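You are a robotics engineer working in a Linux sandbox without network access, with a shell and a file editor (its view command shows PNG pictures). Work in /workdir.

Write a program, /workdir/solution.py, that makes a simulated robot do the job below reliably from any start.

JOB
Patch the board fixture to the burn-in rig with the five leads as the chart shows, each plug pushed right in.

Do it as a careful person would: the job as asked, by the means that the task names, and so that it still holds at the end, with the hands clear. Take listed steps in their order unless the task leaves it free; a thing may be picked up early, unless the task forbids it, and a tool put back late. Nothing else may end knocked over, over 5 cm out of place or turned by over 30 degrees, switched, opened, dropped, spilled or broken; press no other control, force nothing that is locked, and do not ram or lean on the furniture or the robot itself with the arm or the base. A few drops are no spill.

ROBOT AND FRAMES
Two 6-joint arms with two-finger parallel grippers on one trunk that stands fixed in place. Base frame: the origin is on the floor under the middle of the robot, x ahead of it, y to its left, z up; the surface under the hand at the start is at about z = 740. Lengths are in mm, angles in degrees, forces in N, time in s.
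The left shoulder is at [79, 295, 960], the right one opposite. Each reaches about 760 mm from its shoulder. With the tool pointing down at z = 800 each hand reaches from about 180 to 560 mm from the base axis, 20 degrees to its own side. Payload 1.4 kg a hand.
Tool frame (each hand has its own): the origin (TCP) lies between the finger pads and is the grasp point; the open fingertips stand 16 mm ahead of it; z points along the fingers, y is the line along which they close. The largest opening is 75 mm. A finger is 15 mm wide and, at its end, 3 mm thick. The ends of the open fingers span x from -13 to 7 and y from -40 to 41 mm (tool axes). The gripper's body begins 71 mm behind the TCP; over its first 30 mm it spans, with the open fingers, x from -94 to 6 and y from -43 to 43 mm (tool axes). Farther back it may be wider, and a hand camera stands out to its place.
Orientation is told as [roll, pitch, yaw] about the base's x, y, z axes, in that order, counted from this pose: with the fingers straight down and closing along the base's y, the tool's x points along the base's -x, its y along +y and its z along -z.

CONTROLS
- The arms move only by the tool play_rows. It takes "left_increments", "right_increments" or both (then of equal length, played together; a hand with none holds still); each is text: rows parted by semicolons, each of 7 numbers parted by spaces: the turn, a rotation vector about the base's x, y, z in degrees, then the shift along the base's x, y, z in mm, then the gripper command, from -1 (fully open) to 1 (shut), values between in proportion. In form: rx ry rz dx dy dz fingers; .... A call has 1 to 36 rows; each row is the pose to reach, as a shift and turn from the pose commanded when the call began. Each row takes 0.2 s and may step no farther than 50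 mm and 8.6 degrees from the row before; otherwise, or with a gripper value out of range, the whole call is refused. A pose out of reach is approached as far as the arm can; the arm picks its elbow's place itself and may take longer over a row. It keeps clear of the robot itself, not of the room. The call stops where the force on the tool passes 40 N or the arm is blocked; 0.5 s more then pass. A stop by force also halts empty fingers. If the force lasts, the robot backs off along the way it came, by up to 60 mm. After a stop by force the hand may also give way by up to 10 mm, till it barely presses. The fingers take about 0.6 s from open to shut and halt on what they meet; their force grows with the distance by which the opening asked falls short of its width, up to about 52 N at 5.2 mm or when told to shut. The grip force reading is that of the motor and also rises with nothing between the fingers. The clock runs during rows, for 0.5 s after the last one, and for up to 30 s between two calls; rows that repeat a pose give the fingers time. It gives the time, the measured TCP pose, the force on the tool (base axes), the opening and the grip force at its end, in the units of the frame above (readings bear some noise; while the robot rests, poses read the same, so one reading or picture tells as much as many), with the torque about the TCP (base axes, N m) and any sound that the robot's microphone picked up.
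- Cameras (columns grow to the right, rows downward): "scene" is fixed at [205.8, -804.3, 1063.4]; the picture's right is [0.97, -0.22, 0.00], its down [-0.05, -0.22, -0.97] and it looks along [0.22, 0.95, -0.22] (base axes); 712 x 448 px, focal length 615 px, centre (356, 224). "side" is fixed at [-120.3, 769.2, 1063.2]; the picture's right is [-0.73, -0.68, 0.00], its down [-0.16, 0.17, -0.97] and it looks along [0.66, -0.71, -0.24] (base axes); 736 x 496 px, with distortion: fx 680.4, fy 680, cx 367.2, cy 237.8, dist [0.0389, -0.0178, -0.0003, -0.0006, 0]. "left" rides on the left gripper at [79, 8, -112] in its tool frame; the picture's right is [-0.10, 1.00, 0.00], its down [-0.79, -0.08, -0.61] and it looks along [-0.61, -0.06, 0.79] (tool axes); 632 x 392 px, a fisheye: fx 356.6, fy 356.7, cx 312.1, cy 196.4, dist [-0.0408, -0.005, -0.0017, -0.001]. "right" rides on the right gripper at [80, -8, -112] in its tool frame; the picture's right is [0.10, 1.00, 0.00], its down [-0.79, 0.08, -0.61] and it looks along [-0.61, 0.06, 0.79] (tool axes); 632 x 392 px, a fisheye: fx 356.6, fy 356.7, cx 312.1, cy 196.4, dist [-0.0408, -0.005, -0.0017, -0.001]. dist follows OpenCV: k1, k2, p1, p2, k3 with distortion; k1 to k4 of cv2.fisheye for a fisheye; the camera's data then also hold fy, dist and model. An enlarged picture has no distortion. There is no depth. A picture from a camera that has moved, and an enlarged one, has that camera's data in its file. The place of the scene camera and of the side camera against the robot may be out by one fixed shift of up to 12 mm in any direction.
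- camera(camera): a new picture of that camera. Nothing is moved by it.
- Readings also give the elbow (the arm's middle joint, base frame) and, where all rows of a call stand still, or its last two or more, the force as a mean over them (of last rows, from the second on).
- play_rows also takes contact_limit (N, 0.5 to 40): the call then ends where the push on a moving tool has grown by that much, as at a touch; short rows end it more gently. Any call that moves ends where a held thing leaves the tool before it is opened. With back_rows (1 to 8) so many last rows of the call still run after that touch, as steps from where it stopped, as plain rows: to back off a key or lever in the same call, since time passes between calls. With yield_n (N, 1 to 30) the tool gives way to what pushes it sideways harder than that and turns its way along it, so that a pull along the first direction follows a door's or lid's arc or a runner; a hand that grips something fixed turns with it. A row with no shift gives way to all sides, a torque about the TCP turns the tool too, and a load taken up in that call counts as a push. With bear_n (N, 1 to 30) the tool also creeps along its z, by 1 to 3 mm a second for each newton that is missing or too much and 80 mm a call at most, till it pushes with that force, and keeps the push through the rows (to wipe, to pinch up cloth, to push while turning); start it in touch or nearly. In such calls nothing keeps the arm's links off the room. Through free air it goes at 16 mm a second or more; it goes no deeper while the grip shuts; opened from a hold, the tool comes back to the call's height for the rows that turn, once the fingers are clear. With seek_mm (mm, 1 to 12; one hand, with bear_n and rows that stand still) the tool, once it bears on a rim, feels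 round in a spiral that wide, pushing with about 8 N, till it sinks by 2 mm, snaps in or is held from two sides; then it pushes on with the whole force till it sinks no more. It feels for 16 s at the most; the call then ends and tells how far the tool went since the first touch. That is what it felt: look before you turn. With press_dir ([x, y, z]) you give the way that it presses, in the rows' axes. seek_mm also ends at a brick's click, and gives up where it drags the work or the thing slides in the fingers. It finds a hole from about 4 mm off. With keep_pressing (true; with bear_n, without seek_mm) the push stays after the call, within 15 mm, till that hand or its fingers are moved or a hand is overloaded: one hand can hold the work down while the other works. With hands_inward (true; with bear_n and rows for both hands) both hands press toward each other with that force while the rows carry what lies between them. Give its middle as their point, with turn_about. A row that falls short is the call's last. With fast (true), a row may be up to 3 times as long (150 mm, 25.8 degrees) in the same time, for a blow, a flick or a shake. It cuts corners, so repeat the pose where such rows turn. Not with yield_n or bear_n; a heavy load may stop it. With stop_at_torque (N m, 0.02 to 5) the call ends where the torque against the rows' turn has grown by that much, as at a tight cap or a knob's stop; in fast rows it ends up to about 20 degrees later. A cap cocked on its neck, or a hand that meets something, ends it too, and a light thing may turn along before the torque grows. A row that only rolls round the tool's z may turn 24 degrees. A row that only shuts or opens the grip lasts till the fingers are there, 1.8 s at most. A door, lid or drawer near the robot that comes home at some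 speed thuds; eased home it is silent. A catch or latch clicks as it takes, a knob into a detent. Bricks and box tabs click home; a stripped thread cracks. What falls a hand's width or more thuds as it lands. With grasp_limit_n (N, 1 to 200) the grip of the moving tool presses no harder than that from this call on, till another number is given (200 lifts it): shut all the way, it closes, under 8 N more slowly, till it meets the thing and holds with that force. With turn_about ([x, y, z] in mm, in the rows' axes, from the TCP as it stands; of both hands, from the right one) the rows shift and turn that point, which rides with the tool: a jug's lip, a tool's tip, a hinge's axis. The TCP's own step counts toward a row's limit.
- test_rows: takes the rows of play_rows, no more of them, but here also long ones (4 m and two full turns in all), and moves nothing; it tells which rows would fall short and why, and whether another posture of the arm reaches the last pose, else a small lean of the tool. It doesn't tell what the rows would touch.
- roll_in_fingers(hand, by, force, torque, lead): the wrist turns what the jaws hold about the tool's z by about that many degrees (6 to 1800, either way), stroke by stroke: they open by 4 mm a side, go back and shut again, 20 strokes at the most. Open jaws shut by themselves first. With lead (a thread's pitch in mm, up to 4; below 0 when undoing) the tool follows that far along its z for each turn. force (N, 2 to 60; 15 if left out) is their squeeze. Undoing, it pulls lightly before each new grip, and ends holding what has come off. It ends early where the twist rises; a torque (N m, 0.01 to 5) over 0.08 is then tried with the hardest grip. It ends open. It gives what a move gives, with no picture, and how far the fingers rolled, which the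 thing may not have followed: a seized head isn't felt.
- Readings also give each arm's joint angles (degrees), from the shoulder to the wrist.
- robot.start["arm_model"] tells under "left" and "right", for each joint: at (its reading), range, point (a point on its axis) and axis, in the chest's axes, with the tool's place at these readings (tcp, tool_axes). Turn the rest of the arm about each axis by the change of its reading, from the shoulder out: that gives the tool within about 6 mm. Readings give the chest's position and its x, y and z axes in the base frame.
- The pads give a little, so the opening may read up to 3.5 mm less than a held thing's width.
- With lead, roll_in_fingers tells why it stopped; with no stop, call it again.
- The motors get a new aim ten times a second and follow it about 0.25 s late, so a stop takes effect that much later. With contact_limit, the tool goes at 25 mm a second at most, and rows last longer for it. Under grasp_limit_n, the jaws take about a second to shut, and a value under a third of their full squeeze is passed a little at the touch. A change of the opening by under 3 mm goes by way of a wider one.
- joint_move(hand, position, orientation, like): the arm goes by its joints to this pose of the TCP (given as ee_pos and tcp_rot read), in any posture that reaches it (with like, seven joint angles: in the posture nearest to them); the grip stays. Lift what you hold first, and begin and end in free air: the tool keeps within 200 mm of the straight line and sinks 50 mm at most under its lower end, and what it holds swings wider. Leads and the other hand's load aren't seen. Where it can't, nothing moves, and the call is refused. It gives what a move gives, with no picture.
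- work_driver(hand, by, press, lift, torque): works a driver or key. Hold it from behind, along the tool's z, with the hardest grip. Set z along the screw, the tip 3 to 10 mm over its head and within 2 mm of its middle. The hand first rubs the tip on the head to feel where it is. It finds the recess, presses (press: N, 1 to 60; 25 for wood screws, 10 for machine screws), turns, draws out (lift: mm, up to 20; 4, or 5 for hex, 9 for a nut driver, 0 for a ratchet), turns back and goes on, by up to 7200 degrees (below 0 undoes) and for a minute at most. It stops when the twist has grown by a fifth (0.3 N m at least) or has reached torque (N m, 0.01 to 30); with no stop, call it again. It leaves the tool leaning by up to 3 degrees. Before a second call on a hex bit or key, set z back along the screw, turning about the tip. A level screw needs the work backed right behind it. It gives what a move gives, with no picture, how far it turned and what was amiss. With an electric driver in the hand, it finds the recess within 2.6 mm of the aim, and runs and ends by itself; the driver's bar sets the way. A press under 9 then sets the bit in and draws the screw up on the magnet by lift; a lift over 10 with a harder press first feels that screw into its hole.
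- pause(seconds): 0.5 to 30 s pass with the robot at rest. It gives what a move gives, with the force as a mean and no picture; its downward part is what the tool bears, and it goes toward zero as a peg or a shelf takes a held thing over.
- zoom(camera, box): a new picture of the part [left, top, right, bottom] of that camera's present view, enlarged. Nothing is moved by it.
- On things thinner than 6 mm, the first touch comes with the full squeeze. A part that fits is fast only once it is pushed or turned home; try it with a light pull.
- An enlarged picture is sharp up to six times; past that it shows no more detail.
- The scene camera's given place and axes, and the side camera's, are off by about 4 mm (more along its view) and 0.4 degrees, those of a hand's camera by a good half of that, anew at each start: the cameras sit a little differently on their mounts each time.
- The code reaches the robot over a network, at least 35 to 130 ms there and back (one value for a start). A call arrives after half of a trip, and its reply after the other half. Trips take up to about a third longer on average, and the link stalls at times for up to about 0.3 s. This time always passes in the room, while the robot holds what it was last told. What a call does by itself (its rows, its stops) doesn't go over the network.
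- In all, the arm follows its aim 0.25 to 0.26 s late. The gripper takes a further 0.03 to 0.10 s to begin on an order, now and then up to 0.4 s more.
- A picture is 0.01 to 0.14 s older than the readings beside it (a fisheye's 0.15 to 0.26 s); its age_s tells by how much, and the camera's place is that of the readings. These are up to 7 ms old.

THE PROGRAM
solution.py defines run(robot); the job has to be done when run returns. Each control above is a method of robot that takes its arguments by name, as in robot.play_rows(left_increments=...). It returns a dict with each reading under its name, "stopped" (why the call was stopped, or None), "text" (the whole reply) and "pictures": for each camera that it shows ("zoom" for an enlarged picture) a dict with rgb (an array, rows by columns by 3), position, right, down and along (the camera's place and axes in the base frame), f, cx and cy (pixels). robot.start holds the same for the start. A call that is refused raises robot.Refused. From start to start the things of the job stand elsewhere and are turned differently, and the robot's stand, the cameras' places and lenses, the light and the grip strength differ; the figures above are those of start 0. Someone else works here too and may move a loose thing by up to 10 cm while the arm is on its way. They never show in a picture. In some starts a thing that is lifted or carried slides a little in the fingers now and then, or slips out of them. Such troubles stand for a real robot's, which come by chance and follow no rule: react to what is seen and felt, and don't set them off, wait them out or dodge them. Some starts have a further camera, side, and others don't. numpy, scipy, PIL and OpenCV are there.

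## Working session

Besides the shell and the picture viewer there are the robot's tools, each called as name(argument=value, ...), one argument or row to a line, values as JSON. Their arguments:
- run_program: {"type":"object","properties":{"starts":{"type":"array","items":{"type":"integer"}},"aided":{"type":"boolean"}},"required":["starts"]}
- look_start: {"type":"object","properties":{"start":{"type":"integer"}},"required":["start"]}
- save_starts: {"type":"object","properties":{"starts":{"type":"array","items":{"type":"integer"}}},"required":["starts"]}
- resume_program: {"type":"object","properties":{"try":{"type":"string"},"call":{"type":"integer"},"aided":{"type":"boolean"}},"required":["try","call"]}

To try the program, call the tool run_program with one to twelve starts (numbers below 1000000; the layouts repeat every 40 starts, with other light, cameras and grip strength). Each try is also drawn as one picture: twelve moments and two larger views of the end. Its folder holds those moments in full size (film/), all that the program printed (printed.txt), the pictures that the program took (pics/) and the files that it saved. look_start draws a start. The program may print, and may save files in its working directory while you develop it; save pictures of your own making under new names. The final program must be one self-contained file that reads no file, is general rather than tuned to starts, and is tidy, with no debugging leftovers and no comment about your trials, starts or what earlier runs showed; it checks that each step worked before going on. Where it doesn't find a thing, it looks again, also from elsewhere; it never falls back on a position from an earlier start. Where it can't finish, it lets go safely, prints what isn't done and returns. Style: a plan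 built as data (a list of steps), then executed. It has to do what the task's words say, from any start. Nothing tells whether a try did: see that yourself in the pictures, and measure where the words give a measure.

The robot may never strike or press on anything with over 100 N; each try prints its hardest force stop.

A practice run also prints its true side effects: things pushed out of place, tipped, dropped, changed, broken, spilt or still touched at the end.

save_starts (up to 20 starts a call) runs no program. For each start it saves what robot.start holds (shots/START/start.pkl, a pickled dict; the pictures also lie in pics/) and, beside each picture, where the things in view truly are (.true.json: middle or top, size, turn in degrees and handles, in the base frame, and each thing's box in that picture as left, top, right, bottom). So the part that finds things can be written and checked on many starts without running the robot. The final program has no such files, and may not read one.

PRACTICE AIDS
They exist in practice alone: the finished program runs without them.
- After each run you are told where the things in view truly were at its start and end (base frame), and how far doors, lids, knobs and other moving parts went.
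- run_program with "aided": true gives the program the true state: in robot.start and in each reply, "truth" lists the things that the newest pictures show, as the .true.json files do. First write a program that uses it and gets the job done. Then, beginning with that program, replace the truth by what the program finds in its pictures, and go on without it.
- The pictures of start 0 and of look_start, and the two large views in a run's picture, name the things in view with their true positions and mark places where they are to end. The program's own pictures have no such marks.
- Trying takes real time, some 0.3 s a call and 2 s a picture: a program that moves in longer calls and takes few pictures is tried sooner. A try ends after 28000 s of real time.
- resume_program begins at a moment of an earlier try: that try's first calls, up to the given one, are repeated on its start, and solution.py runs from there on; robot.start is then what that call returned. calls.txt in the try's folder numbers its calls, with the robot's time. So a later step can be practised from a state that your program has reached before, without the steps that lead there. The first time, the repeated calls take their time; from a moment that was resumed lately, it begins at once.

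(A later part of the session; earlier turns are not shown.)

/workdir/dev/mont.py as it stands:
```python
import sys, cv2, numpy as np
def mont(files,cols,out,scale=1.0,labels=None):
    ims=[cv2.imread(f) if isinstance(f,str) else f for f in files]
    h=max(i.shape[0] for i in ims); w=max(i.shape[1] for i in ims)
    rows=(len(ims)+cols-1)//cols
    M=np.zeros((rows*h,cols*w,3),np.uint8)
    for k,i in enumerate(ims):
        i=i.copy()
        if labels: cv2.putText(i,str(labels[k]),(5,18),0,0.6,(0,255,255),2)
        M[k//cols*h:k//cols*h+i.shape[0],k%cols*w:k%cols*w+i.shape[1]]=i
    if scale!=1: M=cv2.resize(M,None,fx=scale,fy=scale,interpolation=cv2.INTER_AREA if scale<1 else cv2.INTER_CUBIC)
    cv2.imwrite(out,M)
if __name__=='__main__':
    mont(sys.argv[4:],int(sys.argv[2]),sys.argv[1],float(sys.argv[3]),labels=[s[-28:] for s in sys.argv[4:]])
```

```bash
cd /workdir; cat src/c_board.py src/d_site.py src/e_plug.py
```

```text
# ---------------------------------------------------------------- fitting outlines

def jacobian(function, x, step=0.02):
    base = function(x)
    return base, np.stack([(function(x + step * e) - base) / step for e in np.eye(len(x))], -1)


def edge_strength(image, pixels, normals, signs, offsets):
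    """How much of an edge lies at each offset along the normals.

    Sign 1: brighter outward, -1: darker outward, 0: any change of colour, 2: a bright line.
    """
    spots = pixels[:, None] + normals[:, None] * offsets[None, :, None]
    outer, inner = sample(image, spots + normals[:, None]), sample(image, spots - normals[:, None])
    change, signs = outer - inner, signs[:, None]
    strength = np.where(signs == 0, np.sqrt((change ** 2).mean(-1)), change.mean(-1) * signs)
    if (signs == 2).any():
        line = (2 * sample(image, spots) - outer - inner).mean(-1)
        strength = np.where(signs == 2, line, strength)
    return strength


def fit_outline(view, outline, signs, x, spread, reaches, faint=3.0, usable=True):
    """Draws the parameters of outline(x) -> (pixels, normals) onto the picture's edges.

    Gives the parameters, their covariance and which points found their edge.
    """
    x, first, image = np.array(x, float), np.array(x, float), view.smooth(0.8)
    prior = np.diag(np.asarray(spread, float) ** -2.0)
    for reach in reaches:
        pixels, normals = outline(x)
        offsets = np.arange(-reach - 0.5, reach + 0.6, 0.25)
        strength = edge_strength(image, pixels, normals, signs, offsets)
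        rows, inner = np.arange(len(pixels)), strength[:, 1:-1]
        peaks = (inner >= strength[:, :-2]) & (inner > strength[:, 2:])
        worth = np.sqrt(np.maximum(inner, 0)) * peaks * np.exp(-(offsets[1:-1] / reach) ** 2 / 2)
        best = worth.argmax(1) + 1
        before, top, after = (strength[rows, best + k] for k in (-1, 0, 1))
        found = offsets[best] + 0.125 * (after - before) / np.maximum(2 * top - before - after, 1e-3)
        seen = (worth.max(1) > faint ** 0.5) & view.inside(pixels, reach + 2) & usable
        miss, jac = jacobian(lambda y: ((outline(y)[0] - pixels) * normals).sum(1) - found, x)
        step = np.zeros(len(x))
        for scale in np.geomspace(reach, max(0.35, reach / 8), 8):
            weight = seen / (1 + ((miss + jac @ step) / scale) ** 2) ** 2 / 0.8 ** 2
            information = jac.T @ (jac * weight[:, None]) + prior
            step = -np.linalg.solve(information, jac.T @ (weight * miss) + prior @ (x - first))
        x += step
    return x, np.linalg.inv(information), seen & (np.abs(miss + jac @ step) < 1.0)


def best_shift(view, pixels, normals, signs, reach, stride):
    """The shift in the picture that lays an outline best on edges, and its score."""
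    image = np.log(view.smooth(0.7 * stride + 0.3) + 20)
    steps = np.arange(-(reach // stride), reach // stride + 1) * stride
    shifts = np.stack(np.meshgrid(steps, steps), -1).reshape(-1, 2)
    spots, across = pixels[None] + shifts[:, None], normals[None] * stride
    change = sample(image, spots + across) - sample(image, spots - across)
    strength = np.where(signs == 0, np.abs(change).mean(-1), change.mean(-1) * np.sign(signs))
    score = (np.tanh(strength / 0.12) * view.inside(spots)).mean(1)
    return shifts[score.argmax()], score.max()


def circle(count):
    angles = np.arange(count) * 2 * np.pi / count
    return np.c_[np.cos(angles), np.sin(angles), np.zeros(count)]


# ---------------------------------------------------------------- the two socket panels

PANEL_STEP = 25.0   # the rig's face above the fixture's


class Panel:
    """A row of labelled sockets; origin in the middle one, x away from the labels, z up."""

    DISC, RING, LABEL_AT, LABEL_SIZE = 7.4, 2.6, -18.0, np.array([10.15, 33.1, 0.0])

    def __init__(self, count, pitch):
        self.count, self.pitch, self.pose = count, pitch, None
        self.sockets = np.outer(np.arange(count) - count // 2, [0.0, pitch, 0.0])
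        points, normals, signs = [circle(20) * self.DISC], [circle(20)], [1] * 20
        for normal, many in zip(circle(4), (8, 4, 8, 4)):
            along = np.outer(np.linspace(-0.4, 0.4, many), np.cross(UP, normal))
            points.append((normal / 2 + along) * self.LABEL_SIZE + [self.LABEL_AT, 0, 0])
            normals.append(np.tile(normal, (many, 1)))
            signs += [-1] * many
        self.points = (self.sockets[:, None] + np.vstack(points)).reshape(-1, 3)
        self.normals = np.tile(np.vstack(normals), (count, 1))
        self.signs = np.tile(signs, count)
        self.owner = np.repeat(np.arange(count), len(signs))

    def outline(self, view, pose):
        """Pixels and outward normals of discs and labels, with the panel at pose in the camera."""
        pixels = view.pixels(pose.out(self.points))
        along = view.pixels(pose.out(self.points + 0.1 * np.cross(UP, self.normals))) - pixels
        return pixels, unit(along[:, ::-1] * [-1, 1])


def outlines(view, panels, poses):
    return [np.vstack(part) for part in zip(*(p.outline(view, pose) for p, pose in zip(panels, poses)))]


def top_down(view, z, low, high, scale=1.0):
    """The picture as a map of the level plane at z; rows run along x and columns along y."""
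    xs, ys = (np.arange(low[i], high[i], 1 / scale) for i in (0, 1))
    points = np.stack([*np.meshgrid(xs, ys, indexing="ij"), np.full((len(xs), len(ys)), z)], -1)
    pixels = view.project(points)
    visible = view.inside(pixels) & (view.pose.into(points)[..., 2] > 20)
    return sample(view.smooth(0.5), pixels), visible, points


def find_rows(view, z):
    """Rows of evenly spaced dark discs, as lists of pixels from right to left."""
    image, visible, points = top_down(view, z, (200, -420), (800, 420))
    grey = cv2.GaussianBlur(np.log(image.mean(-1) + 20), (0, 0), 0.8)
    steps = [ndimage.shift(grey, -10.5 * d[:2], order=1) - ndimage.shift(grey, -4.8 * d[:2], order=1)
             for d in circle(12)]
    response = np.sort(steps, 0)[:4].mean(0) * ndimage.minimum_filter(visible, 21)
    response = cv2.GaussianBlur(response, (0, 0), 1.5)
    peaks = (response == ndimage.maximum_filter(response, 15)) & (response > 0.04)
    spots, rows = points[peaks], {}
    for i, j in itertools.permutations(range(len(spots)), 2):
        step = spots[j] - spots[i]
        if not (27 < norm(step) < 52 and step[1] > abs(step[0])):
            continue
        chain = [i, j]
        for _ in range(2):
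            while True:
                gaps = np.linalg.norm(spots - 2 * spots[chain[-1]] + spots[chain[-2]], axis=1)
                if gaps.min() > 4.5:
                    break
                chain.append(gaps.argmin())
            chain.reverse()
        rows[tuple(chain)] = response[peaks][chain].sum()
    return [view.project(spots[list(c)]) for c in sorted(rows, key=rows.get, reverse=True)]


def swung(pose, x, about):
    """A pose shifted by x[:3] and turned by x[3:6] about a point."""
    turn = rot(x[3:6])
    return Pose(turn @ (pose.p - about) + about + x[:3], turn @ pose.R)


def track(view, panels, reach, spread=(8, 8, 8, 2, 2, 2), first=2.0):
    """Corrects the view's pose on the panels; gives the share of their outline that was found."""
    seen_from = [view.pose.inverse() @ panel.pose for panel in panels]
    signs = np.concatenate([panel.signs for panel in panels])
    sockets = np.vstack([p.out(panel.sockets) for p, panel in zip(seen_from, panels)])
    middle = sockets[np.argsort(np.abs(view.pixels(sockets) - view.size / 2).sum(1))[:3]].mean(0)
    per_mm = view.focal[0] / middle[2]

    def outline(x):
        return outlines(view, panels, [swung(p, x, middle) for p in seen_from])

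    pixels, normals = outline(np.zeros(6))
    near = view.inside(pixels, 0)
    if near.sum() < 30:
        return 0.0, None
    stride = max(1.5, 0.5 * per_mm)
    shift = best_shift(view, pixels[near], normals[near], signs[near], reach * per_mm, stride)[0]
    reaches = np.maximum(np.geomspace(first, 0.3, 6) * per_mm, 1.5)
    x, cov, found = fit_outline(view, outline, signs, np.r_[shift / per_mm, 0, 0, 0, 0], spread, reaches)
    view.pose = panels[0].pose @ swung(seen_from[0], x, middle).inverse()
    return found.sum() / max(view.inside(outline(x)[0], 4).sum(), 30), (middle + x[:3], cov)


def place_panels(view, panels, poses, rows=()):
    """Fits both panels' poses to a view, first to these rows of discs if any are given.

    Gives the fixture's pose, the rig's place and turn against it, their weights and the share found.
    """
    gap = poses[0].inverse() @ poses[1]
    start = np.r_[np.zeros(6), gap.p[:2], PANEL_STEP, heading(gap.R[:, 0])]
    spread = np.array([30, 30, 30, 6, 6, 6, 30, 30, 0.3, 5])

    def placed(x):
        fixture = swung(poses[0], x, poses[0].p)
        return fixture, fixture @ Pose(x[6:9], rot([0, 0, x[9]]))

    def misses(x):
        pixels = [view.project(p.out(panel.sockets)) - row for p, panel, row in zip(placed(x), panels, rows)]
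        return np.r_[np.vstack(pixels).ravel(), (x - start) / spread]

    def outline(x):
        return outlines(view, panels, [view.pose.inverse() @ p for p in placed(x)])

    x, cov, found = fit_outline(view, outline, np.concatenate([p.signs for p in panels]),
                                least_squares(misses, start).x if rows else start, spread, (3, 2, 1.5, 1.5))
    return placed(x)[0], x[6:], 1 / np.diag(cov)[6:], found.mean()


# ---------------------------------------------------------------- the bench

TABLE, FIXTURE_TOP = 740.0, 771.0


class Bench:
    """Where the panels stand and how the arms err, fitted to views of the panels."""

    def __init__(self, body):
        self.body, self.sightings, self.gaps = body, [], []
        self.fixture, self.rig = self.panels = Panel(5, 40.0), Panel(7, 36.0)

    def note(self, arm, view, middle, cov):
        """Takes up a view whose pose has been tracked on the panels."""
        joints = arm.solve(arm.told, arm.joints)[0]
        cov = cov + np.diag([1.0, 1.0, 1.0, 0.2, 0.2, 0.2]) ** 2
        self.sightings.append((arm, joints, arm.weight_torques(joints),
                               self.fixture.pose.inverse() @ view.pose, middle,
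                               np.linalg.cholesky(np.linalg.inv(cov)).T))

    def place(self, origin, yaw):
        weights = np.array([weight for _, weight in self.gaps])
        gap = np.average([gap for gap, _ in self.gaps], axis=0, weights=weights)
        self.fixture.pose = Pose(origin, rot([0, 0, yaw]))
        self.rig.pose = self.fixture.pose @ Pose(gap[:3], rot([0, 0, gap[3]]))

    def refit(self):
        arms, rad = self.body.arms, np.pi / 180
        x = np.r_[self.fixture.pose.p, heading(self.fixture.pose.R[:, 0]), arms[0].errors, arms[1].errors]
        prior = np.r_[x[:2], FIXTURE_TOP, x[3], Arm.ERROR_PRIOR, Arm.ERROR_PRIOR]
        spread = np.r_[100, 100, 1.0, 30, Arm.ERROR_SPREAD, Arm.ERROR_SPREAD]
        for turn in range(4):
            rows, misses = [np.diag(1 / spread)], [(x - prior) / spread]
            for arm, joints, torques, seen, middle, whiten in self.sightings:
                tool, points, axes = arm.chain(joints + arm.errors[:6] + torques @ arm.errors[6:])
                camera, truly = tool @ arm.mount, self.fixture.pose @ seen
                spot, first = camera.out(middle), 4 + 8 * arms.index(arm)
                by_joint = np.c_[rad * np.cross(axes, spot - points), axes].T
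                to_camera, jac = np.kron(np.eye(2), camera.R.T), np.zeros((6, len(x)))
                jac[:3, :3], jac[:, 3] = -np.eye(3), -np.r_[rad * np.cross(UP, spot - x[:3]), UP]
                jac[:, first:first + 8] = np.c_[by_joint, by_joint @ torques]
                miss = whiten @ to_camera @ np.r_[spot - truly.out(middle), unrot(camera.R @ truly.R.T)]
                trust = (1 + (miss @ miss / 16 if turn else 0)) ** -0.5
                rows.append(trust * whiten @ to_camera @ jac)
                misses.append(trust * miss)
            x -= np.linalg.lstsq(np.vstack(rows), np.concatenate(misses), rcond=None)[0]
            arms[0].errors, arms[1].errors = x[4:12].copy(), x[12:].copy()
            self.place(x[:3], x[3])
        return np.array([norm(m) for m in misses[1:]])

    def corners(self, margin):
        """Points round both socket rows."""
        return np.vstack([panel.pose.out(panel.sockets[[0, -1]] + [u, v, 0]) for panel in self.panels
                          for u in (-25 - margin, 10 + margin) for v in (-18 - margin, 18 + margin)])

    def discover(self, view):
        """Finds the panels in a view that shows all their sockets."""
        rows = find_rows(view, FIXTURE_TOP + PANEL_STEP / 2)
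        for pair in itertools.product(*([r for r in rows if len(r) == p.count] for p in self.panels)):
            ends = [view.on_height(row, FIXTURE_TOP + PANEL_STEP / 2) for row in pair]
            poses = [Pose(e.mean(0), rot([0, 0, heading(e[-1] - e[0]) - 90])) for e in ends]
            fixture, gap, weight, share = place_panels(view, self.panels, poses, pair)
            if share > 0.7 and 50 < gap[0] < 250:
                self.gaps.append((gap, weight))
                self.place(fixture.p, heading(fixture.R[:, 0]))
                return

    def sight(self, arm, view):
        """Learns from a view of the panels; true if they were found in it."""
        if self.fixture.pose is None:
            self.discover(view)
        if self.fixture.pose is None:
            return False
        expected, sockets = view.pose, self.fixture.pose.out(self.fixture.sockets)
        starts = [expected]
        for row in find_rows(view, FIXTURE_TOP):
            if len(row) == self.fixture.count:
                def misses(x):
                    pixels = view.pixels(swung(expected, x, sockets[2]).into(sockets))
                    return np.r_[(pixels - row).ravel(), x / [15, 15, 15, 2, 2, 2]]
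                starts.insert(-1, swung(expected, least_squares(misses, np.zeros(6)).x, sockets[2]))
        for view.pose, reach in itertools.product(starts, (2, 14)):
            track(view, self.panels, reach, first=5.0)
            share, fit = track(view, self.panels, 2)
            if share > 0.78:
                self.gaps.append(place_panels(view, self.panels, [p.pose for p in self.panels])[1:3])
                self.note(arm, view, *fit)
                self.refit()
                return True
        return False


def set_mount(arm, view):
    """Corrects the camera's place on the hand by the outline of the open fingers."""
    half, lines = arm.width / 2 + 0.2, []
    for s in (1, -1):
        lines += [([-14.7, s * half, 6], [-36.2, s * half, -24], [-1, 0, 0], 10),
                  ([6, s * (half + 3.4), 12], [6, s * (half + 7), -8], [0, s, 0], 10),
                  ([6, s * (half + 9.7), -16], [6, s * (half + 18.3), -36], [0, s, 0], 6),
                  ([5, s * (half + 1), 16], [5, s * (half + 2), 16], [0, 0, 1], 3)]
    points = np.vstack([np.linspace(a, b, n) for a, b, _, n in lines])
    along = np.vstack([[unit(np.subtract(b, a))] * n for a, b, _, n in lines])
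    outward = np.vstack([[out] * n for _, _, out, n in lines])

    def outline(x):
        pixels, ahead, outside = (view.pixels(arm.told_mount.into(points + d) - x)
                                  for d in (0, along, outward))
        normals = unit((ahead - pixels)[:, ::-1] * [1, -1])
        return pixels, normals * np.sign(((outside - pixels) * normals).sum(1))[:, None]

    signs, per_mm = np.ones(len(points)), view.focal[0] / 150
    shift = best_shift(view, *outline(np.zeros(3)), signs, 6 * per_mm, 0.4 * per_mm)[0]
    x, _, found = fit_outline(view, outline, signs, np.r_[-shift / per_mm, 0], [2, 2, 4],
                              np.array([1.6, 1.2, 0.8, 0.6]) * per_mm)
    if found.mean() > 0.5:
        arm.mount = arm.told_mount @ Pose(x, np.eye(3))
    return found.mean() > 0.5


def viewpoint(arm, target, yaw, dip, distance, pixel=(312, 80), roll=0.0):
    """The tool's pose at which its camera has the target at a pixel, looking along yaw and dip."""
    along = rot([0, 0, yaw]) @ rot([0, dip, 0])[:, 0]
    ray = arm.mount.R @ arm.fisheye.rays(pixel)
    turn = Rotation.align_vectors([along, -UP], [ray, [1, 0, 0.3]], weights=[1e4, 1])[0].as_matrix()
    turn = rot(along * roll) @ turn
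    return Pose(target - along * distance - turn @ arm.mount.p, turn)


# ---------------------------------------------------------------- plugs

class Plug:
    """The outline of a plug; origin in its middle, z toward the tip, x and y across its flats."""

    TIP, FRONT, REAR, END = 26.0, 12.0, -16.0, -26.0
    HALF, ROUND, PIN, POINT, COLLAR, TAIL = 6.0, 2.0, 1.72, 1.05, 4.22, 2.76
    # The part that each point of the outline belongs to.
    PARTS = np.array(["pin"] * 20 + ["relief"] * 16 + ["side"] * 24 + ["front"] * 8
                     + ["rear"] * 4 + ["tip"] * 5 + ["end"] * 2)

    @classmethod
    def outline(cls, view, pose):
        """Pixels and outward normals of the silhouette, with the plug at pose in the camera."""
        eye, inner = pose.into(np.zeros(3)), cls.HALF - cls.ROUND
        toward = unit(eye * [1, 1, 0])
        aside = np.cross(UP, toward)
        points, normals = [], []
        for heights, radii in ((np.linspace(cls.FRONT + 2, cls.TIP - 2.5, 10), np.full(10, cls.PIN)),
                               (np.linspace(cls.REAR - 1, cls.END + 1, 8),
                                np.linspace(cls.COLLAR, cls.TAIL, 10)[1:-1])):
            for side in (aside, -aside):
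                points.append(np.outer(heights, UP) + np.outer(radii, side))
                normals.append(np.tile(side, (len(heights), 1)))
        for side in (aside, -aside):
            corner = inner * np.tanh(40 * side) + cls.ROUND * side
            points.append(np.outer(np.linspace(cls.FRONT - 2.2, cls.REAR + 2.2, 12), UP) + corner)
            normals.append(np.tile(side, (12, 1)))
        rims = ((cls.FRONT, 1, [-4, -3.4, -2.8, -2.2, 2.2, 2.8, 3.4, 4], inner, cls.ROUND),
                (cls.REAR, -1, [-4.2, -3.8, 3.8, 4.2], inner, cls.ROUND),
                (cls.TIP, 1, [-0.6, -0.3, 0, 0.3, 0.6], cls.POINT, 0), (cls.END, -1, [-2.2, 2.2], 1.5, 0))
        for height, sign, across, depth, radius in rims:
            normal = sign * unit(np.cross(eye - height * UP, aside))
            middle = (height - sign * radius) * UP + radius * normal
            points.append(middle + depth * np.sign(normal @ toward) * toward + np.outer(across, aside))
            normals.append(np.tile(normal, (len(across), 1)))
        points, normals = np.vstack(points), np.vstack(normals)
        pixels = view.pixels(pose.out(points))
        return pixels, unit(view.pixels(pose.out(points + 0.1 * normals)) - pixels)


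def plug_axes(pin, across):
    """Axes of a plug with this direction of its pin and a flat facing about across."""
    pin = unit(pin)
    across = unit(across - (across @ pin) * pin)
    return np.c_[np.cross(across, pin), across, pin]


def fit_plug(view, pose, spread, reaches, parts=None):
    """Fits a plug's pose in the camera to the picture; spread is in mm and degrees in its own axes.

    Gives the pose and the share of the outline that was found.
    """
    usable = np.isin(Plug.PARTS, parts) if parts else np.ones(len(Plug.PARTS), bool)
    per_mm = view.focal[0] / pose.p[2]

    def outline(x):
        return Plug.outline(view, pose @ Pose(x[:3], rot(x[3:])))

    x, _, found = fit_outline(view, outline, np.zeros(len(usable)), np.zeros(6), spread,
                              np.maximum(np.array(reaches) * per_mm, 1.5), usable=usable)
    return pose @ Pose(x[:3], rot(x[3:])), found[usable].mean()
```

```bash
cd /workdir; cat dev/j0.py dev/dbg.py dev/ld.py dev/mk.sh
```

```text
SLANT=53.0
HANG=np.array([320.,0,1320])
def outward(arm,p): return heading(p-arm.points[0])
def park(arm): return Pose([230,arm.side*370,1030],slanted(0,30))
VIEWS=[(25,48,380,(312,80),0),(0,50,330,(312,80),0),(0,58,310,(312,80),-65),(10,56,310,(312,80),55),(-25,50,320,(312,80),-20),(45,48,320,(200,80),0),(15,38,320,(420,85),0)]
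def survey(b,bench):
    b.travel({a:park(a) for a in b.arms})
    for a in b.arms: print(set_mount(a,b.look(a)),a.mount.p-a.told_mount.p); a.grip=1
    for a in b.arms:
        for yaw,dip,dist,px,roll in VIEWS:
            known=bench.fixture.pose is not None
            pts=bench.corners(10 if sum(s[0] is a for s in bench.sightings)>1 else 30) if known else np.array([[x,y,785.] for x in(380,620) for y in(-240,270)])
            C=pts.mean(0)
            T=viewpoint(a,C,outward(a,C)+a.side*yaw,dip,dist,(312+a.side*(px[0]-312),px[1]),a.side*roll)
            if a.joints_for(T)[1]<3: print('skip',a.name,yaw); continue
            b.travel({a:T}); DBG['tag']='survey'; ok=bench.sight(a,b.look(a,pts))
            if not ok: print('nosight',a.name,yaw)
        b.travel({a:park(a)})
    print('resid',bench.refit()); print('fix',bench.fixture.pose.p,heading(bench.fixture.pose.R[:,0]),'gap',(bench.fixture.pose.inverse()@bench.rig.pose).p)
    for a in b.arms: print(a.name,np.round(a.errors,2))
def tplugs(c): return [np.array(t['centre']) for t in DBG['truth'] if t['name']==c+' plug']
def tinfo(c): return [(t['centre'],t['tilt']) for t in DBG['truth'] if t['name']==c+' plug']
def pick(b,a,c,T0):
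    P=[np.array(t['centre']) for t in T0 if t['name']==c+' plug']; L=[np.array(t['centre']) for t in T0 if t['name']==c+' lead'][0]
    d=np.cross(UP,P[0]-P[1]); d*=np.sign(d@(P[0]-L)); d=unit(d*[1,1,0]); p=min(P,key=lambda p:p[0])
    for sl in (0,15,-15,30):
        R=slanted(heading(d),sl); G=Pose(p-d*1-R@[-3,0,11],R)
        if a.joints_for(G)[1]>4 and a.joints_for(G.moved([0,0,50]))[1]>2: break
    a.grip=1-2*34/75
    b.travel({a:G.moved([0,0,110])}); b.move(a,G.moved([0,0,30]),settle=True); DBG['tag']=('hover',c); b.look(a,p+[[-35,-35,0],[35,35,0],[35,-35,0],[-35,35,0]])
    path=b.line(a,G,step=4); b.play({a:[q+SHAKE*(-1)**i*0.9 for i,q in enumerate(path) for _ in (0,1)]+b.settling(path[-1],0.7)})
    print('pick err',a.pose.p-G.p); b.fingers(a,0); print('width',a.width)
    b.move(a,G.moved([0,0,110]))
def toward_other(a): return level(outward(a,HANG)-a.side*90)
def hang_pose(a,flat,z=1255):
    yaw=outward(a,HANG)
    if flat: return Pose(HANG,slanted(yaw,95))
    R=slanted(yaw,60)@rot([0,0,a.side*90]); e=unit(R@[-.8,0,-.6]*[1,1,0])
    return Pose([*(HANG-e*55)[:2],z],R)
GRIP=np.array([5.5,0,9.0])
def seen(v,P,across):
    g=v.pose.inverse()@Pose(P,plug_axes(-UP,across)); px,n=Plug.outline(v,g); pm=v.focal[0]/g.p[2]
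    sh,sc=best_shift(v,px,n,np.zeros(len(px)),14*pm,.4*pm); g=g.moved(np.r_[sh/pm,0])
    g,share=fit_plug(v,g,[12,3,3,5,2,20],(3,2,1.5,1,.7,.5,.3)); return g,share
def catch(b,a,c):
    yaw=outward(a,HANG); R=slanted(yaw,SLANT); u=level(yaw); P=HANG-[0,0,360]
    b.call('pause',seconds=2)
    DBG['tag']=('dangle',c); b.look(a); print('pred',P,tinfo(c)); P=min(tplugs(c),key=lambda p:p[2]); first=1
    for back in (70,25,0):
        b.move(a,Pose(P-R@GRIP-u*back,R),settle=True,step=15); v=b.look(a,P+[[0,0,-45],[0,0,45]]); T=min(tplugs(c),key=lambda p:p[2])
        g,share=seen(v,P,R[:,1]); H=v.pose@g; P=H.p; print('seen',P,H.R[:,2]*57,'%.2f'%share,'truth',T,'in tool',a.pose.into(P))
    b.fingers(a,0); print('width',a.width)
    DBG['tag']=('held',c); v=b.look(a,P+[[0,0,-36],[0,0,36]]); H=a.mount@g; H.p[1]=0; phi=np.degrees(np.arcsin(min(1,(a.width+1.05)/16.97)))-45
    g=a.mount.inverse()@Pose(H.p,plug_axes(H.R[:,2]*[1,0,1],np.array([0,1.,0]))@rot([0,0,max(phi,0)]))
    held,sh=fit_plug(v,g,[3,3,3,4,3,2],(3,2,1.5,1,.5,.3),['pin','relief','front','rear','tip','end']); H=a.mount@held
    print('held',H.p,H.R[:,2]*100,sh,'truth',a.pose.into(min(tplugs(c),key=lambda p:p[2]))); a.held=held
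def ready(a,back=110):
    yaw=outward(a,HANG); return Pose(HANG-[0,0,360]-level(yaw)*back,slanted(yaw,SLANT))
def takeup(b,bench,c,A,T0):
    B=b.other(A); pick(b,A,c,T0); B.grip=-1
    b.travel({A:Pose([300,A.side*200,1150],slanted(outward(A,HANG),70))}); b.travel({A:hang_pose(A,True),B:ready(B)})
    catch(b,B,c); ya=outward(A,HANG)
    b.travel({A:Pose(HANG-level(ya)*100+[0,0,-130],slanted(ya,80)),B:hang_pose(B,False,1080)})
    b.travel({A:Pose(HANG-level(ya)*100+[0,0,-190],slanted(ya,65)),B:hang_pose(B,False)}); DBG['tag']='swap'; b.look(A); b.fingers(A,75); b.move(A,A.aimed.moved(-level(ya)*60)); b.look(A); b.move(A,ready(A,130))
    catch(b,A,c)
    b.travel({a:Pose(HANG-level(outward(a,HANG))*110+[60,0,-320],slanted(outward(a,HANG),SLANT)) for a in b.arms}); b.picture('scene')
def measure(b,a,bench,panel,k,c,reach=3):
    S=panel.pose.out(panel.sockets[k]); H=a.pose@a.mount@a.held; side=a.pose.R[:,1]
    v=b.look(a,[H.out([0,0,-32]),S-UP*8,S+side*45,S-side*45]); sh,fit=track(v,[panel],reach,(4,4,4,.5,.5,.5))
    a.held,ps=fit_plug(v,a.held,[1,1,1,1.5,1.5,2],(1.5,1,.5,.3),['pin','relief','front','rear','tip','end'])
    H=v.pose@a.held; tip=H.out([0,0,26])-S; f=rot([0,0,heading(a.pose.R[:,2])])
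    Ht=a.mount@a.held
    print('   tip',np.round(tip@f,2).tolist(),'tilt',(np.degrees(H.R[:,2])@f)[:2],'sh %.2f %.2f'%(sh,ps),'inhand',Ht.p,'F',a.force@f,'truth',[(np.array(p)-S-UP*26,t) for p,t in tinfo(c) if norm(np.array(p)-S)<60])
    return tip,H.R[:,2]
def upright(a,yaw):
    R=slanted(yaw,SLANT); H=a.mount@a.held; pin=R@H.R[:,2]
    return rot(np.degrees(np.cross(pin,-UP)))@R,H.out([0,0,26])
def insert_test(b,bench,a,panel,k,c,yaw):
    S=panel.pose.out(panel.sockets[k]); R,tip=upright(a,yaw); G=Pose(S-R@tip,R); DBG['tag']=('insert',c,panel.count,k)
    b.move(a,G.moved([0,0,60])); b.move(a,G.moved([0,0,14]),settle=True)
    for h in (6,6):
        t,pin=measure(b,a,bench,panel,k,c,6); now=a.pose; T=swung(now,np.r_[UP*h-t,np.degrees(np.cross(pin,-UP))],now.out(tip)); b.move(a,T,settle=True)
    t,pin=measure(b,a,bench,panel,k,c); now=a.pose; G=now.moved(-t); q0=a.joints_for(G,a.aim)[0]
    path=b.line(a,G.moved([0,0,-3]),step=1.5); b.play({a:[q+SHAKE*(-1)**i*0.9 for i,q in enumerate(path) for _ in (0,1)]+b.settling(path[-1],0.7)})
    for F in (0,2,4,6,8,10,12,14,17,20):
        t,pin=measure(b,a,bench,panel,k,c)
        if t[2]<-13.3 and F>6: break
        q=a.pushing(a.joints_for(G.moved([0,0,min(t[2],0)-2]),a.aim)[0],tip,-UP*F); print('F',F)
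        if not b.play({a:[q]*4}): break
    t,pin=measure(b,a,bench,panel,k,c)
    b.play({a:[a.joints_for(a.pose,a.aim)[0]]*3}); measure(b,a,bench,panel,k,c)
    b.fingers(a,26); b.move(a,a.pose.moved(-a.pose.R[:,2]*40)); DBG['tag']='after'; b.look(a,[S+UP*50,S-UP*10]); print(tinfo(c),S)
    b.move(a,a.pose.moved([0,0,70])); b.travel({a:park(a)})
def run(robot):
    b=Body(robot); bench=Bench(b); L,R=b.arms
    try:
        T0=robot.start['truth']; survey(b,bench)
        for c,A,kr,kf in (('white',R,0,1),):
            takeup(b,bench,c,A,T0)
            S=bench.rig.pose.out(bench.rig.sockets[kr])
            b.travel({L:Pose(S+[-50,50,150],slanted(-35,SLANT)),R:Pose(S+[-90,-130,150],slanted(25,SLANT))})
            insert_test(b,bench,L,bench.rig,kr,c,-35)
            insert_test(b,bench,R,bench.fixture,kf,c,20)
            b.picture('scene')
    finally: save(robot,[(p.pose.p,p.pose.R) for p in bench.panels])
import pickle
np.set_printoptions(precision=1,suppress=True,linewidth=200)
LOG=[]; DBG={'tag':None,'truth':None,'n':0}
_call,_pic=Body.call,Body.picture
def call(s,control,**kw):
    r=_call(s,control,**kw); DBG['n']+=1
    LOG.append(('move',{a.name:a.aim.copy() for a in s.arms},{k:v for k,v in r.items() if k not in('pictures','text')}))
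    odd=[k for k in r if 'reach' in k or 'short' in k]
    if r['stopped'] or odd: print('  STOP call',DBG['n'],r['stopped'],odd)
    return r
def picture(s,name,box=None):
    r=s.robot.camera(camera=name) if box is None else s.robot.zoom(camera=name,box=box)
    DBG['truth']=r.get('truth'); DBG['n']+=1
    LOG.append(('pic',DBG['n'],name,DBG['tag'],{a.name:dict(q=a.joints.copy(),tool=(a.pose.p,a.pose.R),cam=((a.pose@a.mount).p,(a.pose@a.mount).R),mount=(a.mount.p,a.mount.R),width=a.width,aim=a.aim.copy(),errors=a.errors.copy()) for a in s.arms},r.get('truth')))
    return r['pictures'][name if box is None else 'zoom']
Body.call,Body.picture=call,picture
def save(robot,extra=None):
    pickle.dump(({**robot.start,'extra':extra},LOG),open('log.pkl','wb'))
import sys,glob,json,pickle,cv2,numpy as np
np.set_printoptions(precision=2,suppress=True,linewidth=200)
def src(*names):
    return ''.join(open(f).read() for n in names for f in glob.glob('/workdir/src/%s_*.py'%n))
def loadd(f):
    d=json.load(open(f.replace('.png','.json'))); d['rgb']=cv2.imread(f)[...,::-1].copy(); return d
def loadrun(run):
    d='/workdir/runs/%s/'%run; st,log=pickle.load(open(d+'log.pkl','rb'))
    fs=[f for f in sorted(glob.glob(d+'pics/*.png'),key=lambda f:int(f.split('/')[-1].split('_')[0])) if '/000_' not in f]
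    pics=[e for e in log if e[0]=='pic']; fs=fs[len(fs)-len(pics):]
    return st,log,[dict(file=f,cam=e[2],tag=e[3],arms=e[4],truth=e[5]) for f,e in zip(fs,pics)]
def draw(view,pix,ok=None,im=None):
    im=view.rgb[...,::-1].copy() if im is None else im
    for i,p in enumerate(pix):
        if np.abs(p).max()<5000: cv2.circle(im,tuple(int(v) for v in (p-.5)*16),12,(0,255,0) if ok is None or ok[i] else (0,0,255),-1,cv2.LINE_AA,4)
    return im
from mont import mont
#!/bin/bash
cd /workdir; cat src/[a-y]_*.py dev/dbg.py "$@" > solution.py; python -c "import solution"
```

View /workdir/start0/pics/000_scene.png

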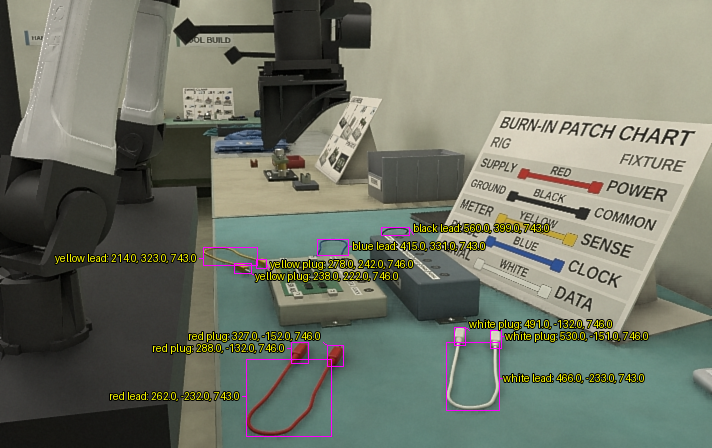

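View /workdir/runs/014_start0/film.png

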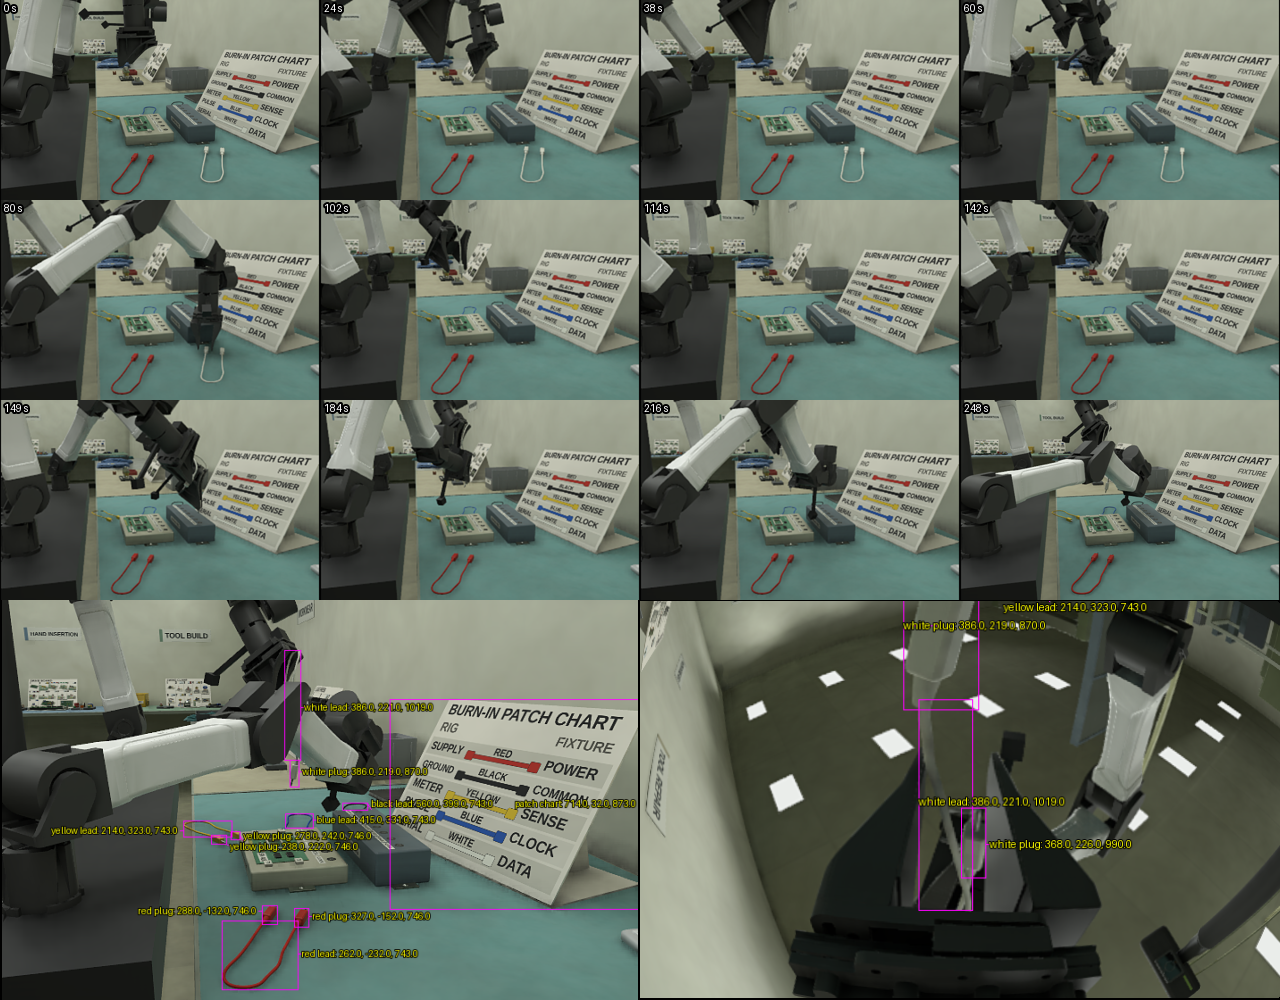

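```bash
cd /workdir; cat dev/mont.py; ls runs; ls runs/014_start0/pics | head -80; cat runs/014_start0/printed.txt | head -60; cat shots/0/pics/*scene*.true.json | head -c 3000
```

```text
import sys, cv2, numpy as np
def mont(files,cols,out,scale=1.0,labels=None):
    ims=[cv2.imread(f) if isinstance(f,str) else f for f in files]
    h=max(i.shape[0] for i in ims); w=max(i.shape[1] for i in ims)
    rows=(len(ims)+cols-1)//cols
    M=np.zeros((rows*h,cols*w,3),np.uint8)
    for k,i in enumerate(ims):
        i=i.copy()
        if labels: cv2.putText(i,str(labels[k]),(5,18),0,0.6,(0,255,255),2)
        M[k//cols*h:k//cols*h+i.shape[0],k%cols*w:k%cols*w+i.shape[1]]=i
    if scale!=1: M=cv2.resize(M,None,fx=scale,fy=scale,interpolation=cv2.INTER_AREA if scale<1 else cv2.INTER_CUBIC)
    cv2.imwrite(out,M)
if __name__=='__main__':
    mont(sys.argv[4:],int(sys.argv[2]),sys.argv[1],float(sys.argv[3]),labels=[s[-28:] for s in sys.argv[4:]])
003_start0
004_start0
005_start0
006_start0
007_start1
007_start11
007_start6
008_start12
008_start2
009_start12
009_start2
010_start0
011_start0
011_start40
011_start80
012_start1
013_start0
014_start0
000_left.json
000_left.png
000_right.json
000_right.png
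000_scene.json
000_scene.png
000_side.json
000_side.png
002_left.json
002_left.png
003_right.json
003_right.png
006_zoom.json
006_zoom.png
008_zoom.json
008_zoom.png
011_zoom.json
011_zoom.png
013_zoom.json
013_zoom.png
016_zoom.json
016_zoom.png
019_zoom.json
019_zoom.png
021_zoom.json
021_zoom.png
025_zoom.json
025_zoom.png
028_zoom.json
028_zoom.png
030_zoom.json
030_zoom.png
033_zoom.json
033_zoom.png
035_zoom.json
035_zoom.png
038_zoom.json
038_zoom.png
043_zoom.json
043_zoom.png
053_left.json
053_left.png
055_zoom.json
055_zoom.png
058_zoom.json
058_zoom.png
060_zoom.json
060_zoom.png
063_zoom.json
063_zoom.png
067_right.json
067_right.png
070_right.json
070_right.png
074_right.json
074_right.png
076_zoom.json
076_zoom.png
079_zoom.json
079_zoom.png
081_zoom.json
081_zoom.png
083_zoom.json
083_zoom.png
086_scene.json
086_scene.png
091_zoom.json
091_zoom.png
093_zoom.json
093_zoom.png
095_zoom.json
095_zoom.png
098_zoom.json
098_zoom.png
100_zoom.json
100_zoom.png
102_zoom.json
102_zoom.png
104_zoom.json
104_zoom.png
True [ 1.2 -1.  -1.2]
True [ 0.1 -1.5 -1.6]
skip right 45
resid [2.9 3.  3.3 3.1 3.6 1.9 3.3 3.4 3.8 3.5 3.6 3.8 3.8]
fix [410.3  80.2 771. ] 2.020418043259295 gap [101.8   0.   25.1]
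left [-2.3 -0.2  0.2  0.4 -0.6 -1.1  0.1  0.6]
right [ 0.5 -0.7  0.5 -3.  -0.4  2.7  0.1  0.5]
pick err [1.2 1.2 6.3]
width 10.9
pred [320.   0. 960.] [([334.0, 8.0, 959.0], 3), ([325.0, 12.0, 1320.0], 179)]
seen [341.5  17.4 961.2] [  2.8   0.  -56.9] 0.92 truth [333.  10. 960.] in tool [-37.9  11.9  61.3]
seen [338.9  18.2 960.9] [  0.6   2.9 -56.9] 0.80 truth [332.  11. 961.] in tool [-10.9  -0.2  27.7]
seen [347.8  10.8 961.7] [  2.3   0.8 -56.9] 0.82 truth [340.   4. 961.] in tool [-5.   2.4 16.1]
width 16.0
held [-2.1 -1.  19.8] [74.9  1.4 66.2] 0.3090909090909091 truth [-4.8 -9.6  7.5]
pred [320.   0. 960.] [([364.0, -8.0, 1244.0], 69), ([246.0, -41.0, 1092.0], 49)]
seen [ 249.9  -42.7 1099.3] [  0.7  -0.9 -57. ] 0.25 truth [ 246.  -41. 1092.] in tool [-43.5  -4.7  60.9]
seen [ 250.1  -42.1 1093.4] [  0.6   0.1 -57. ] 0.37 truth [ 246.  -41. 1093.] in tool [-8.3  1.  34.1]
seen [ 259.9  -31.6 1094.1] [  0.8   0.1 -57. ] 0.32 truth [ 246.  -41. 1093.] in tool [-5.4  0.2 20.1]
width 15.2
held [-5.3  1.  19.5] [79.9  0.  60.2] 0.3090909090909091 truth [5.4 3.4 7.8]
   tip [3.48, 2.6, 17.71] tilt [0.  1.6] sh 0.77 0.15 inhand [-2.  -1.  19.6] F [-0.4 -0.3  0.2] truth [(array([-13.9,  -6.9,  27.9]), 3)]
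   tip [-1.09, 1.07, 6.92] tilt [-0.   0.8] sh 0.75 0.18 inhand [-2.1 -1.2 19.4] F [-0.6 -0.2 -0.3] truth [(array([-16.9,  -5.9,  16.9]), 4)]
   tip [-4.43, -1.87, 4.39] tilt [-1.3  0.1] sh 0.73 0.24 inhand [-1.7 -1.1 19.2] F [-1.1 -0.2 -0.2] truth [(array([-20.9,  -6.9,  14.9]), 4)]
   tip [0.68, -0.68, 1.44] tilt [-1.2  1.5] sh 0.68 0.24 inhand [-1.  -1.6 19.3] F [ 1.6 -0.8  0.7] truth [(array([-15.9,  -8.9,  12.9]), 4)]
F 0
   tip [-4.47, -3.65, 1.72] tilt [-1.6  3.4] sh 0.22 0.27 inhand [-1.  -2.1 19.2] F [0.8 0.3 0.5] truth [(array([-15.9,  -8.9,  11.9]), 4)]
F 2
   tip [-7.07, -4.85, -2.38] tilt [-1.6  4.3] sh 0.15 0.35 inhand [-1.9 -2.2 19.2] F [0.4 0.  0.8] truth [(array([-18.9,  -6.9,   8.9]), 4)]
F 4
   tip [-13.27, -6.53, -18.06] tilt [-3.3  3.7] sh 0.09 0.36 inhand [-1.5 -2.3 19.1] F [-0.3 -0.1  3.6] truth [(array([-22.9,  -3.9,  -0.1]), 3)]
F 6
   tip [-12.91, -5.0, -18.44] tilt [-2.4  3.8] sh 0.17 0.35 inhand [-0.9 -2.2 19.1] F [-4.3 -0.3 10.7] truth [(array([-21.9,  -3.9,  -0.1]), 3)]
   tip [-13.53, -4.95, -18.27] tilt [-2.3  3.8] sh 0.14 0.31 inhand [-0.8 -2.1 18.8] F [-4.3 -0.3 10.7] truth [(array([-21.9,  -3.9,  -0.1]), 3)]
   tip [-17.82, -6.65, -9.9] tilt [-1.7  4.4] sh 0.18 0.25 inhand [-0.4 -2.1 19.1] F [-1.9  0.   3. ] truth [(array([-21.9,  -4.9,  -0.1]), 3)]
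[([469.0, -14.0, 845.0], 6), ([426.0, -153.0, 943.0], 48)] [515.9 -24.1 796.1]
  STOP call 94 stopped in row 13 (left hand): the force on the tool passed its limit at 43 N (the readings are from after the stop); the commanded pose is now the measured one []
   tip [96.73, 111.04, 112.53] tilt [21.   6.8] sh 0.00 0.04 inhand [-5.   1.7 19.7] F [-0.2 -0.2 -0.2] truth []
   tip [134.3, 62.34, 111.17] tilt [23.1  6.6] sh 0.00 0.09 inhand [-4.9  2.3 19.7] F [ 0.9 -1.2  0.9] truth []
   tip [142.8, 5.21, 108.6] tilt [23.1  6.6] sh 0.00 0.49 inhand [-5.7  1.9 19.3] F [-1.2  1.9  0.2] truth []
  STOP call 106 None ['right hand out of reach, approached as far as the arm can']
  STOP call 107 None ['right hand out of reach, approached as far as the arm can']
   tip [135.63, -36.77, 107.64] tilt [37.5  3.6] sh 0.00 0.64 inhand [-5.8  1.9 19.3] F [0.7 0.3 1. ] truth []
F 0
   tip [135.76, -36.73, 107.73] tilt [37.6  3.7] sh 0.00 0.55 inhand [-5.7  1.8 19.4] F [1.  0.4 0.5] truth []
F 2
   tip [134.76, -31.76, 98.6] tilt [36.8  4.6] sh 0.52 0.64 inhand [-6.   1.6 19.2] F [-0.  -3.8  0.1] truth []
F 4
   tip [136.45, -30.19, 95.03] tilt [35.7  5.3] sh 0.66 0.60 inhand [-6.   1.4 19.1] F [ 0.6 -3.7  1.2] truth []
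F 6
   tip [134.0, -27.23, 91.85] tilt [34.8  5.8] sh 0.55 0.65 inhand [-5.9  1.4 19.1] F [ 1.6 -3.8  2.7] truth []
F 8
   tip [134.6, -24.27, 87.09] tilt [34.2  6. ] sh 0.53 0.69 inhand [-5.7  1.5 19.4] F [ 2.2 -4.   3.4] truth []
F 10
   tip [133.38, -21.48, 83.28] tilt [33.4  6.2] sh 0.60 0.73 inhand [-5.8  1.5 19.4] F [ 3.1 -3.8  4.4] truth []
F 12
   tip [130.91, -19.59, 79.1] tilt [32.6  7. ] sh 0.63 0.49 inhand [-5.8  1.5 19.4] F [ 3.1 -3.8  5.3] truth []
F 14
   tip [129.51, -15.92, 76.42] tilt [31.8  8. ] sh 0.59 0.49 inhand [-5.2  1.9 19.9] F [ 4.1 -3.3  7. ] truth []
F 17
{"time_s": 0.0, "things": [{"name": "red lead", "centre": [262.0, -232.0, 743.0], "corners": [[251.0, -294.0, 742.0], [317.0, -173.0, 746.0], [277.0, -154.0, 746.0], [220.0, -279.0, 742.0]], "top_z": 746.0, "box": [246, 359, 331, 436]}, {"name": "red plug", "centre": [327.0, -152.0, 746.0], "size": [12.0, 12.0, 52.0], "yaw": -66.0, "tilt": 90, "foot_top_z": [740.0, 752.0], "box": [327, 345, 343, 366]}, {"name": "red plug", "centre": [288.0, -132.0, 746.0], "size": [12.0, 12.0, 52.0], "yaw": -58.0, "tilt": 90, "foot_top_z": [740.0, 752.0], "box": [291, 342, 308, 363]}, {"name": "black lead", "centre": [560.0, 399.0, 743.0], "corners": [[547.0, 320.0, 746.0], [601.0, 452.0, 742.0], [571.0, 459.0, 742.0], [507.0, 339.0, 746.0]], "top_z": 746.0, "box": [381, 227, 409, 235]}, {"name": "black plug", "centre": [537.0, 298.0, 746.0], "size": [12.0, 12.0, 52.0], "yaw": -119.0, "tilt": 90, "foot_top_z": [740.0, 752.0]}, {"name": "black plug", "centre": [497.0, 317.0, 746.0], "size": [12.0, 12.0, 52.0], "yaw": -109.0, "tilt": 90, "foot_top_z": [740.0, 752.0]}, {"name": "yellow lead", "centre": [214.0, 323.0, 743.0], "corners": [[228.0, 244.0, 746.0], [268.0, 263.0, 746.0], [207.0, 383.0, 742.0], [172.0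, 366.0, 742.0]], "top_z": 746.0, "box": [203, 247, 257, 265]}, {"name": "yellow plug", "centre": [278.0, 242.0, 746.0], "size": [12.0, 12.0, 52.0], "yaw": -52.0, "tilt": 90, "foot_top_z": [740.0, 752.0], "box": [256, 259, 266, 268]}, {"name": "yellow plug", "centre": [238.0, 222.0, 746.0], "size": [12.0, 12.0, 52.0], "yaw": -113.0, "tilt": 90, "foot_top_z": [740.0, 752.0], "box": [234, 263, 251, 273]}, {"name": "blue lead", "centre": [415.0, 331.0, 743.0], "corners": [[416.0, 251.0, 746.0], [446.0, 383.0, 742.0], [415.0, 394.0, 742.0], [374.0, 262.0, 746.0]], "top_z": 746.0, "box": [317, 239, 348, 255]}, {"name": "blue plug", "centre": [410.0, 228.0, 746.0], "size": [12.0, 12.0, 52.0], "yaw": -99.0, "tilt": 90, "foot_top_z": [740.0, 752.0]}, {"name": "blue plug", "centre": [367.0, 239.0, 746.0], "size": [12.0, 12.0, 52.0], "yaw": -132.0, "tilt": 90, "foot_top_z": [740.0, 752.0]}, {"name": "white lead", "centre": [466.0, -233.0, 743.0], "corners": [[454.0, -292.0, 742.0], [520.0, -173.0, 746.0], [480.0, -154.0, 746.0], [422.0, -280.0, 742.0]], "top_z": 746.0, "box": [446, 342, 499, 410]}, {"name": "white plug", "centre": [530.0, -151.0, 746.0], "size": [12.0, 12.0, 52.0], "yaw": -85.0, "tilt": 90, "foot_top_z": [740.0, 752.0], "box": [490, 330, 501, 348]}, {"name": "white plug", "centre": [491.0, -132.0, 746.0], "size": [12.0, 12.0, 52.0], "yaw": -81.0, "tilt": 90, "foot_top_z": [740.0, 752.0], "box": [454, 327, 465, 345]}]}
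```

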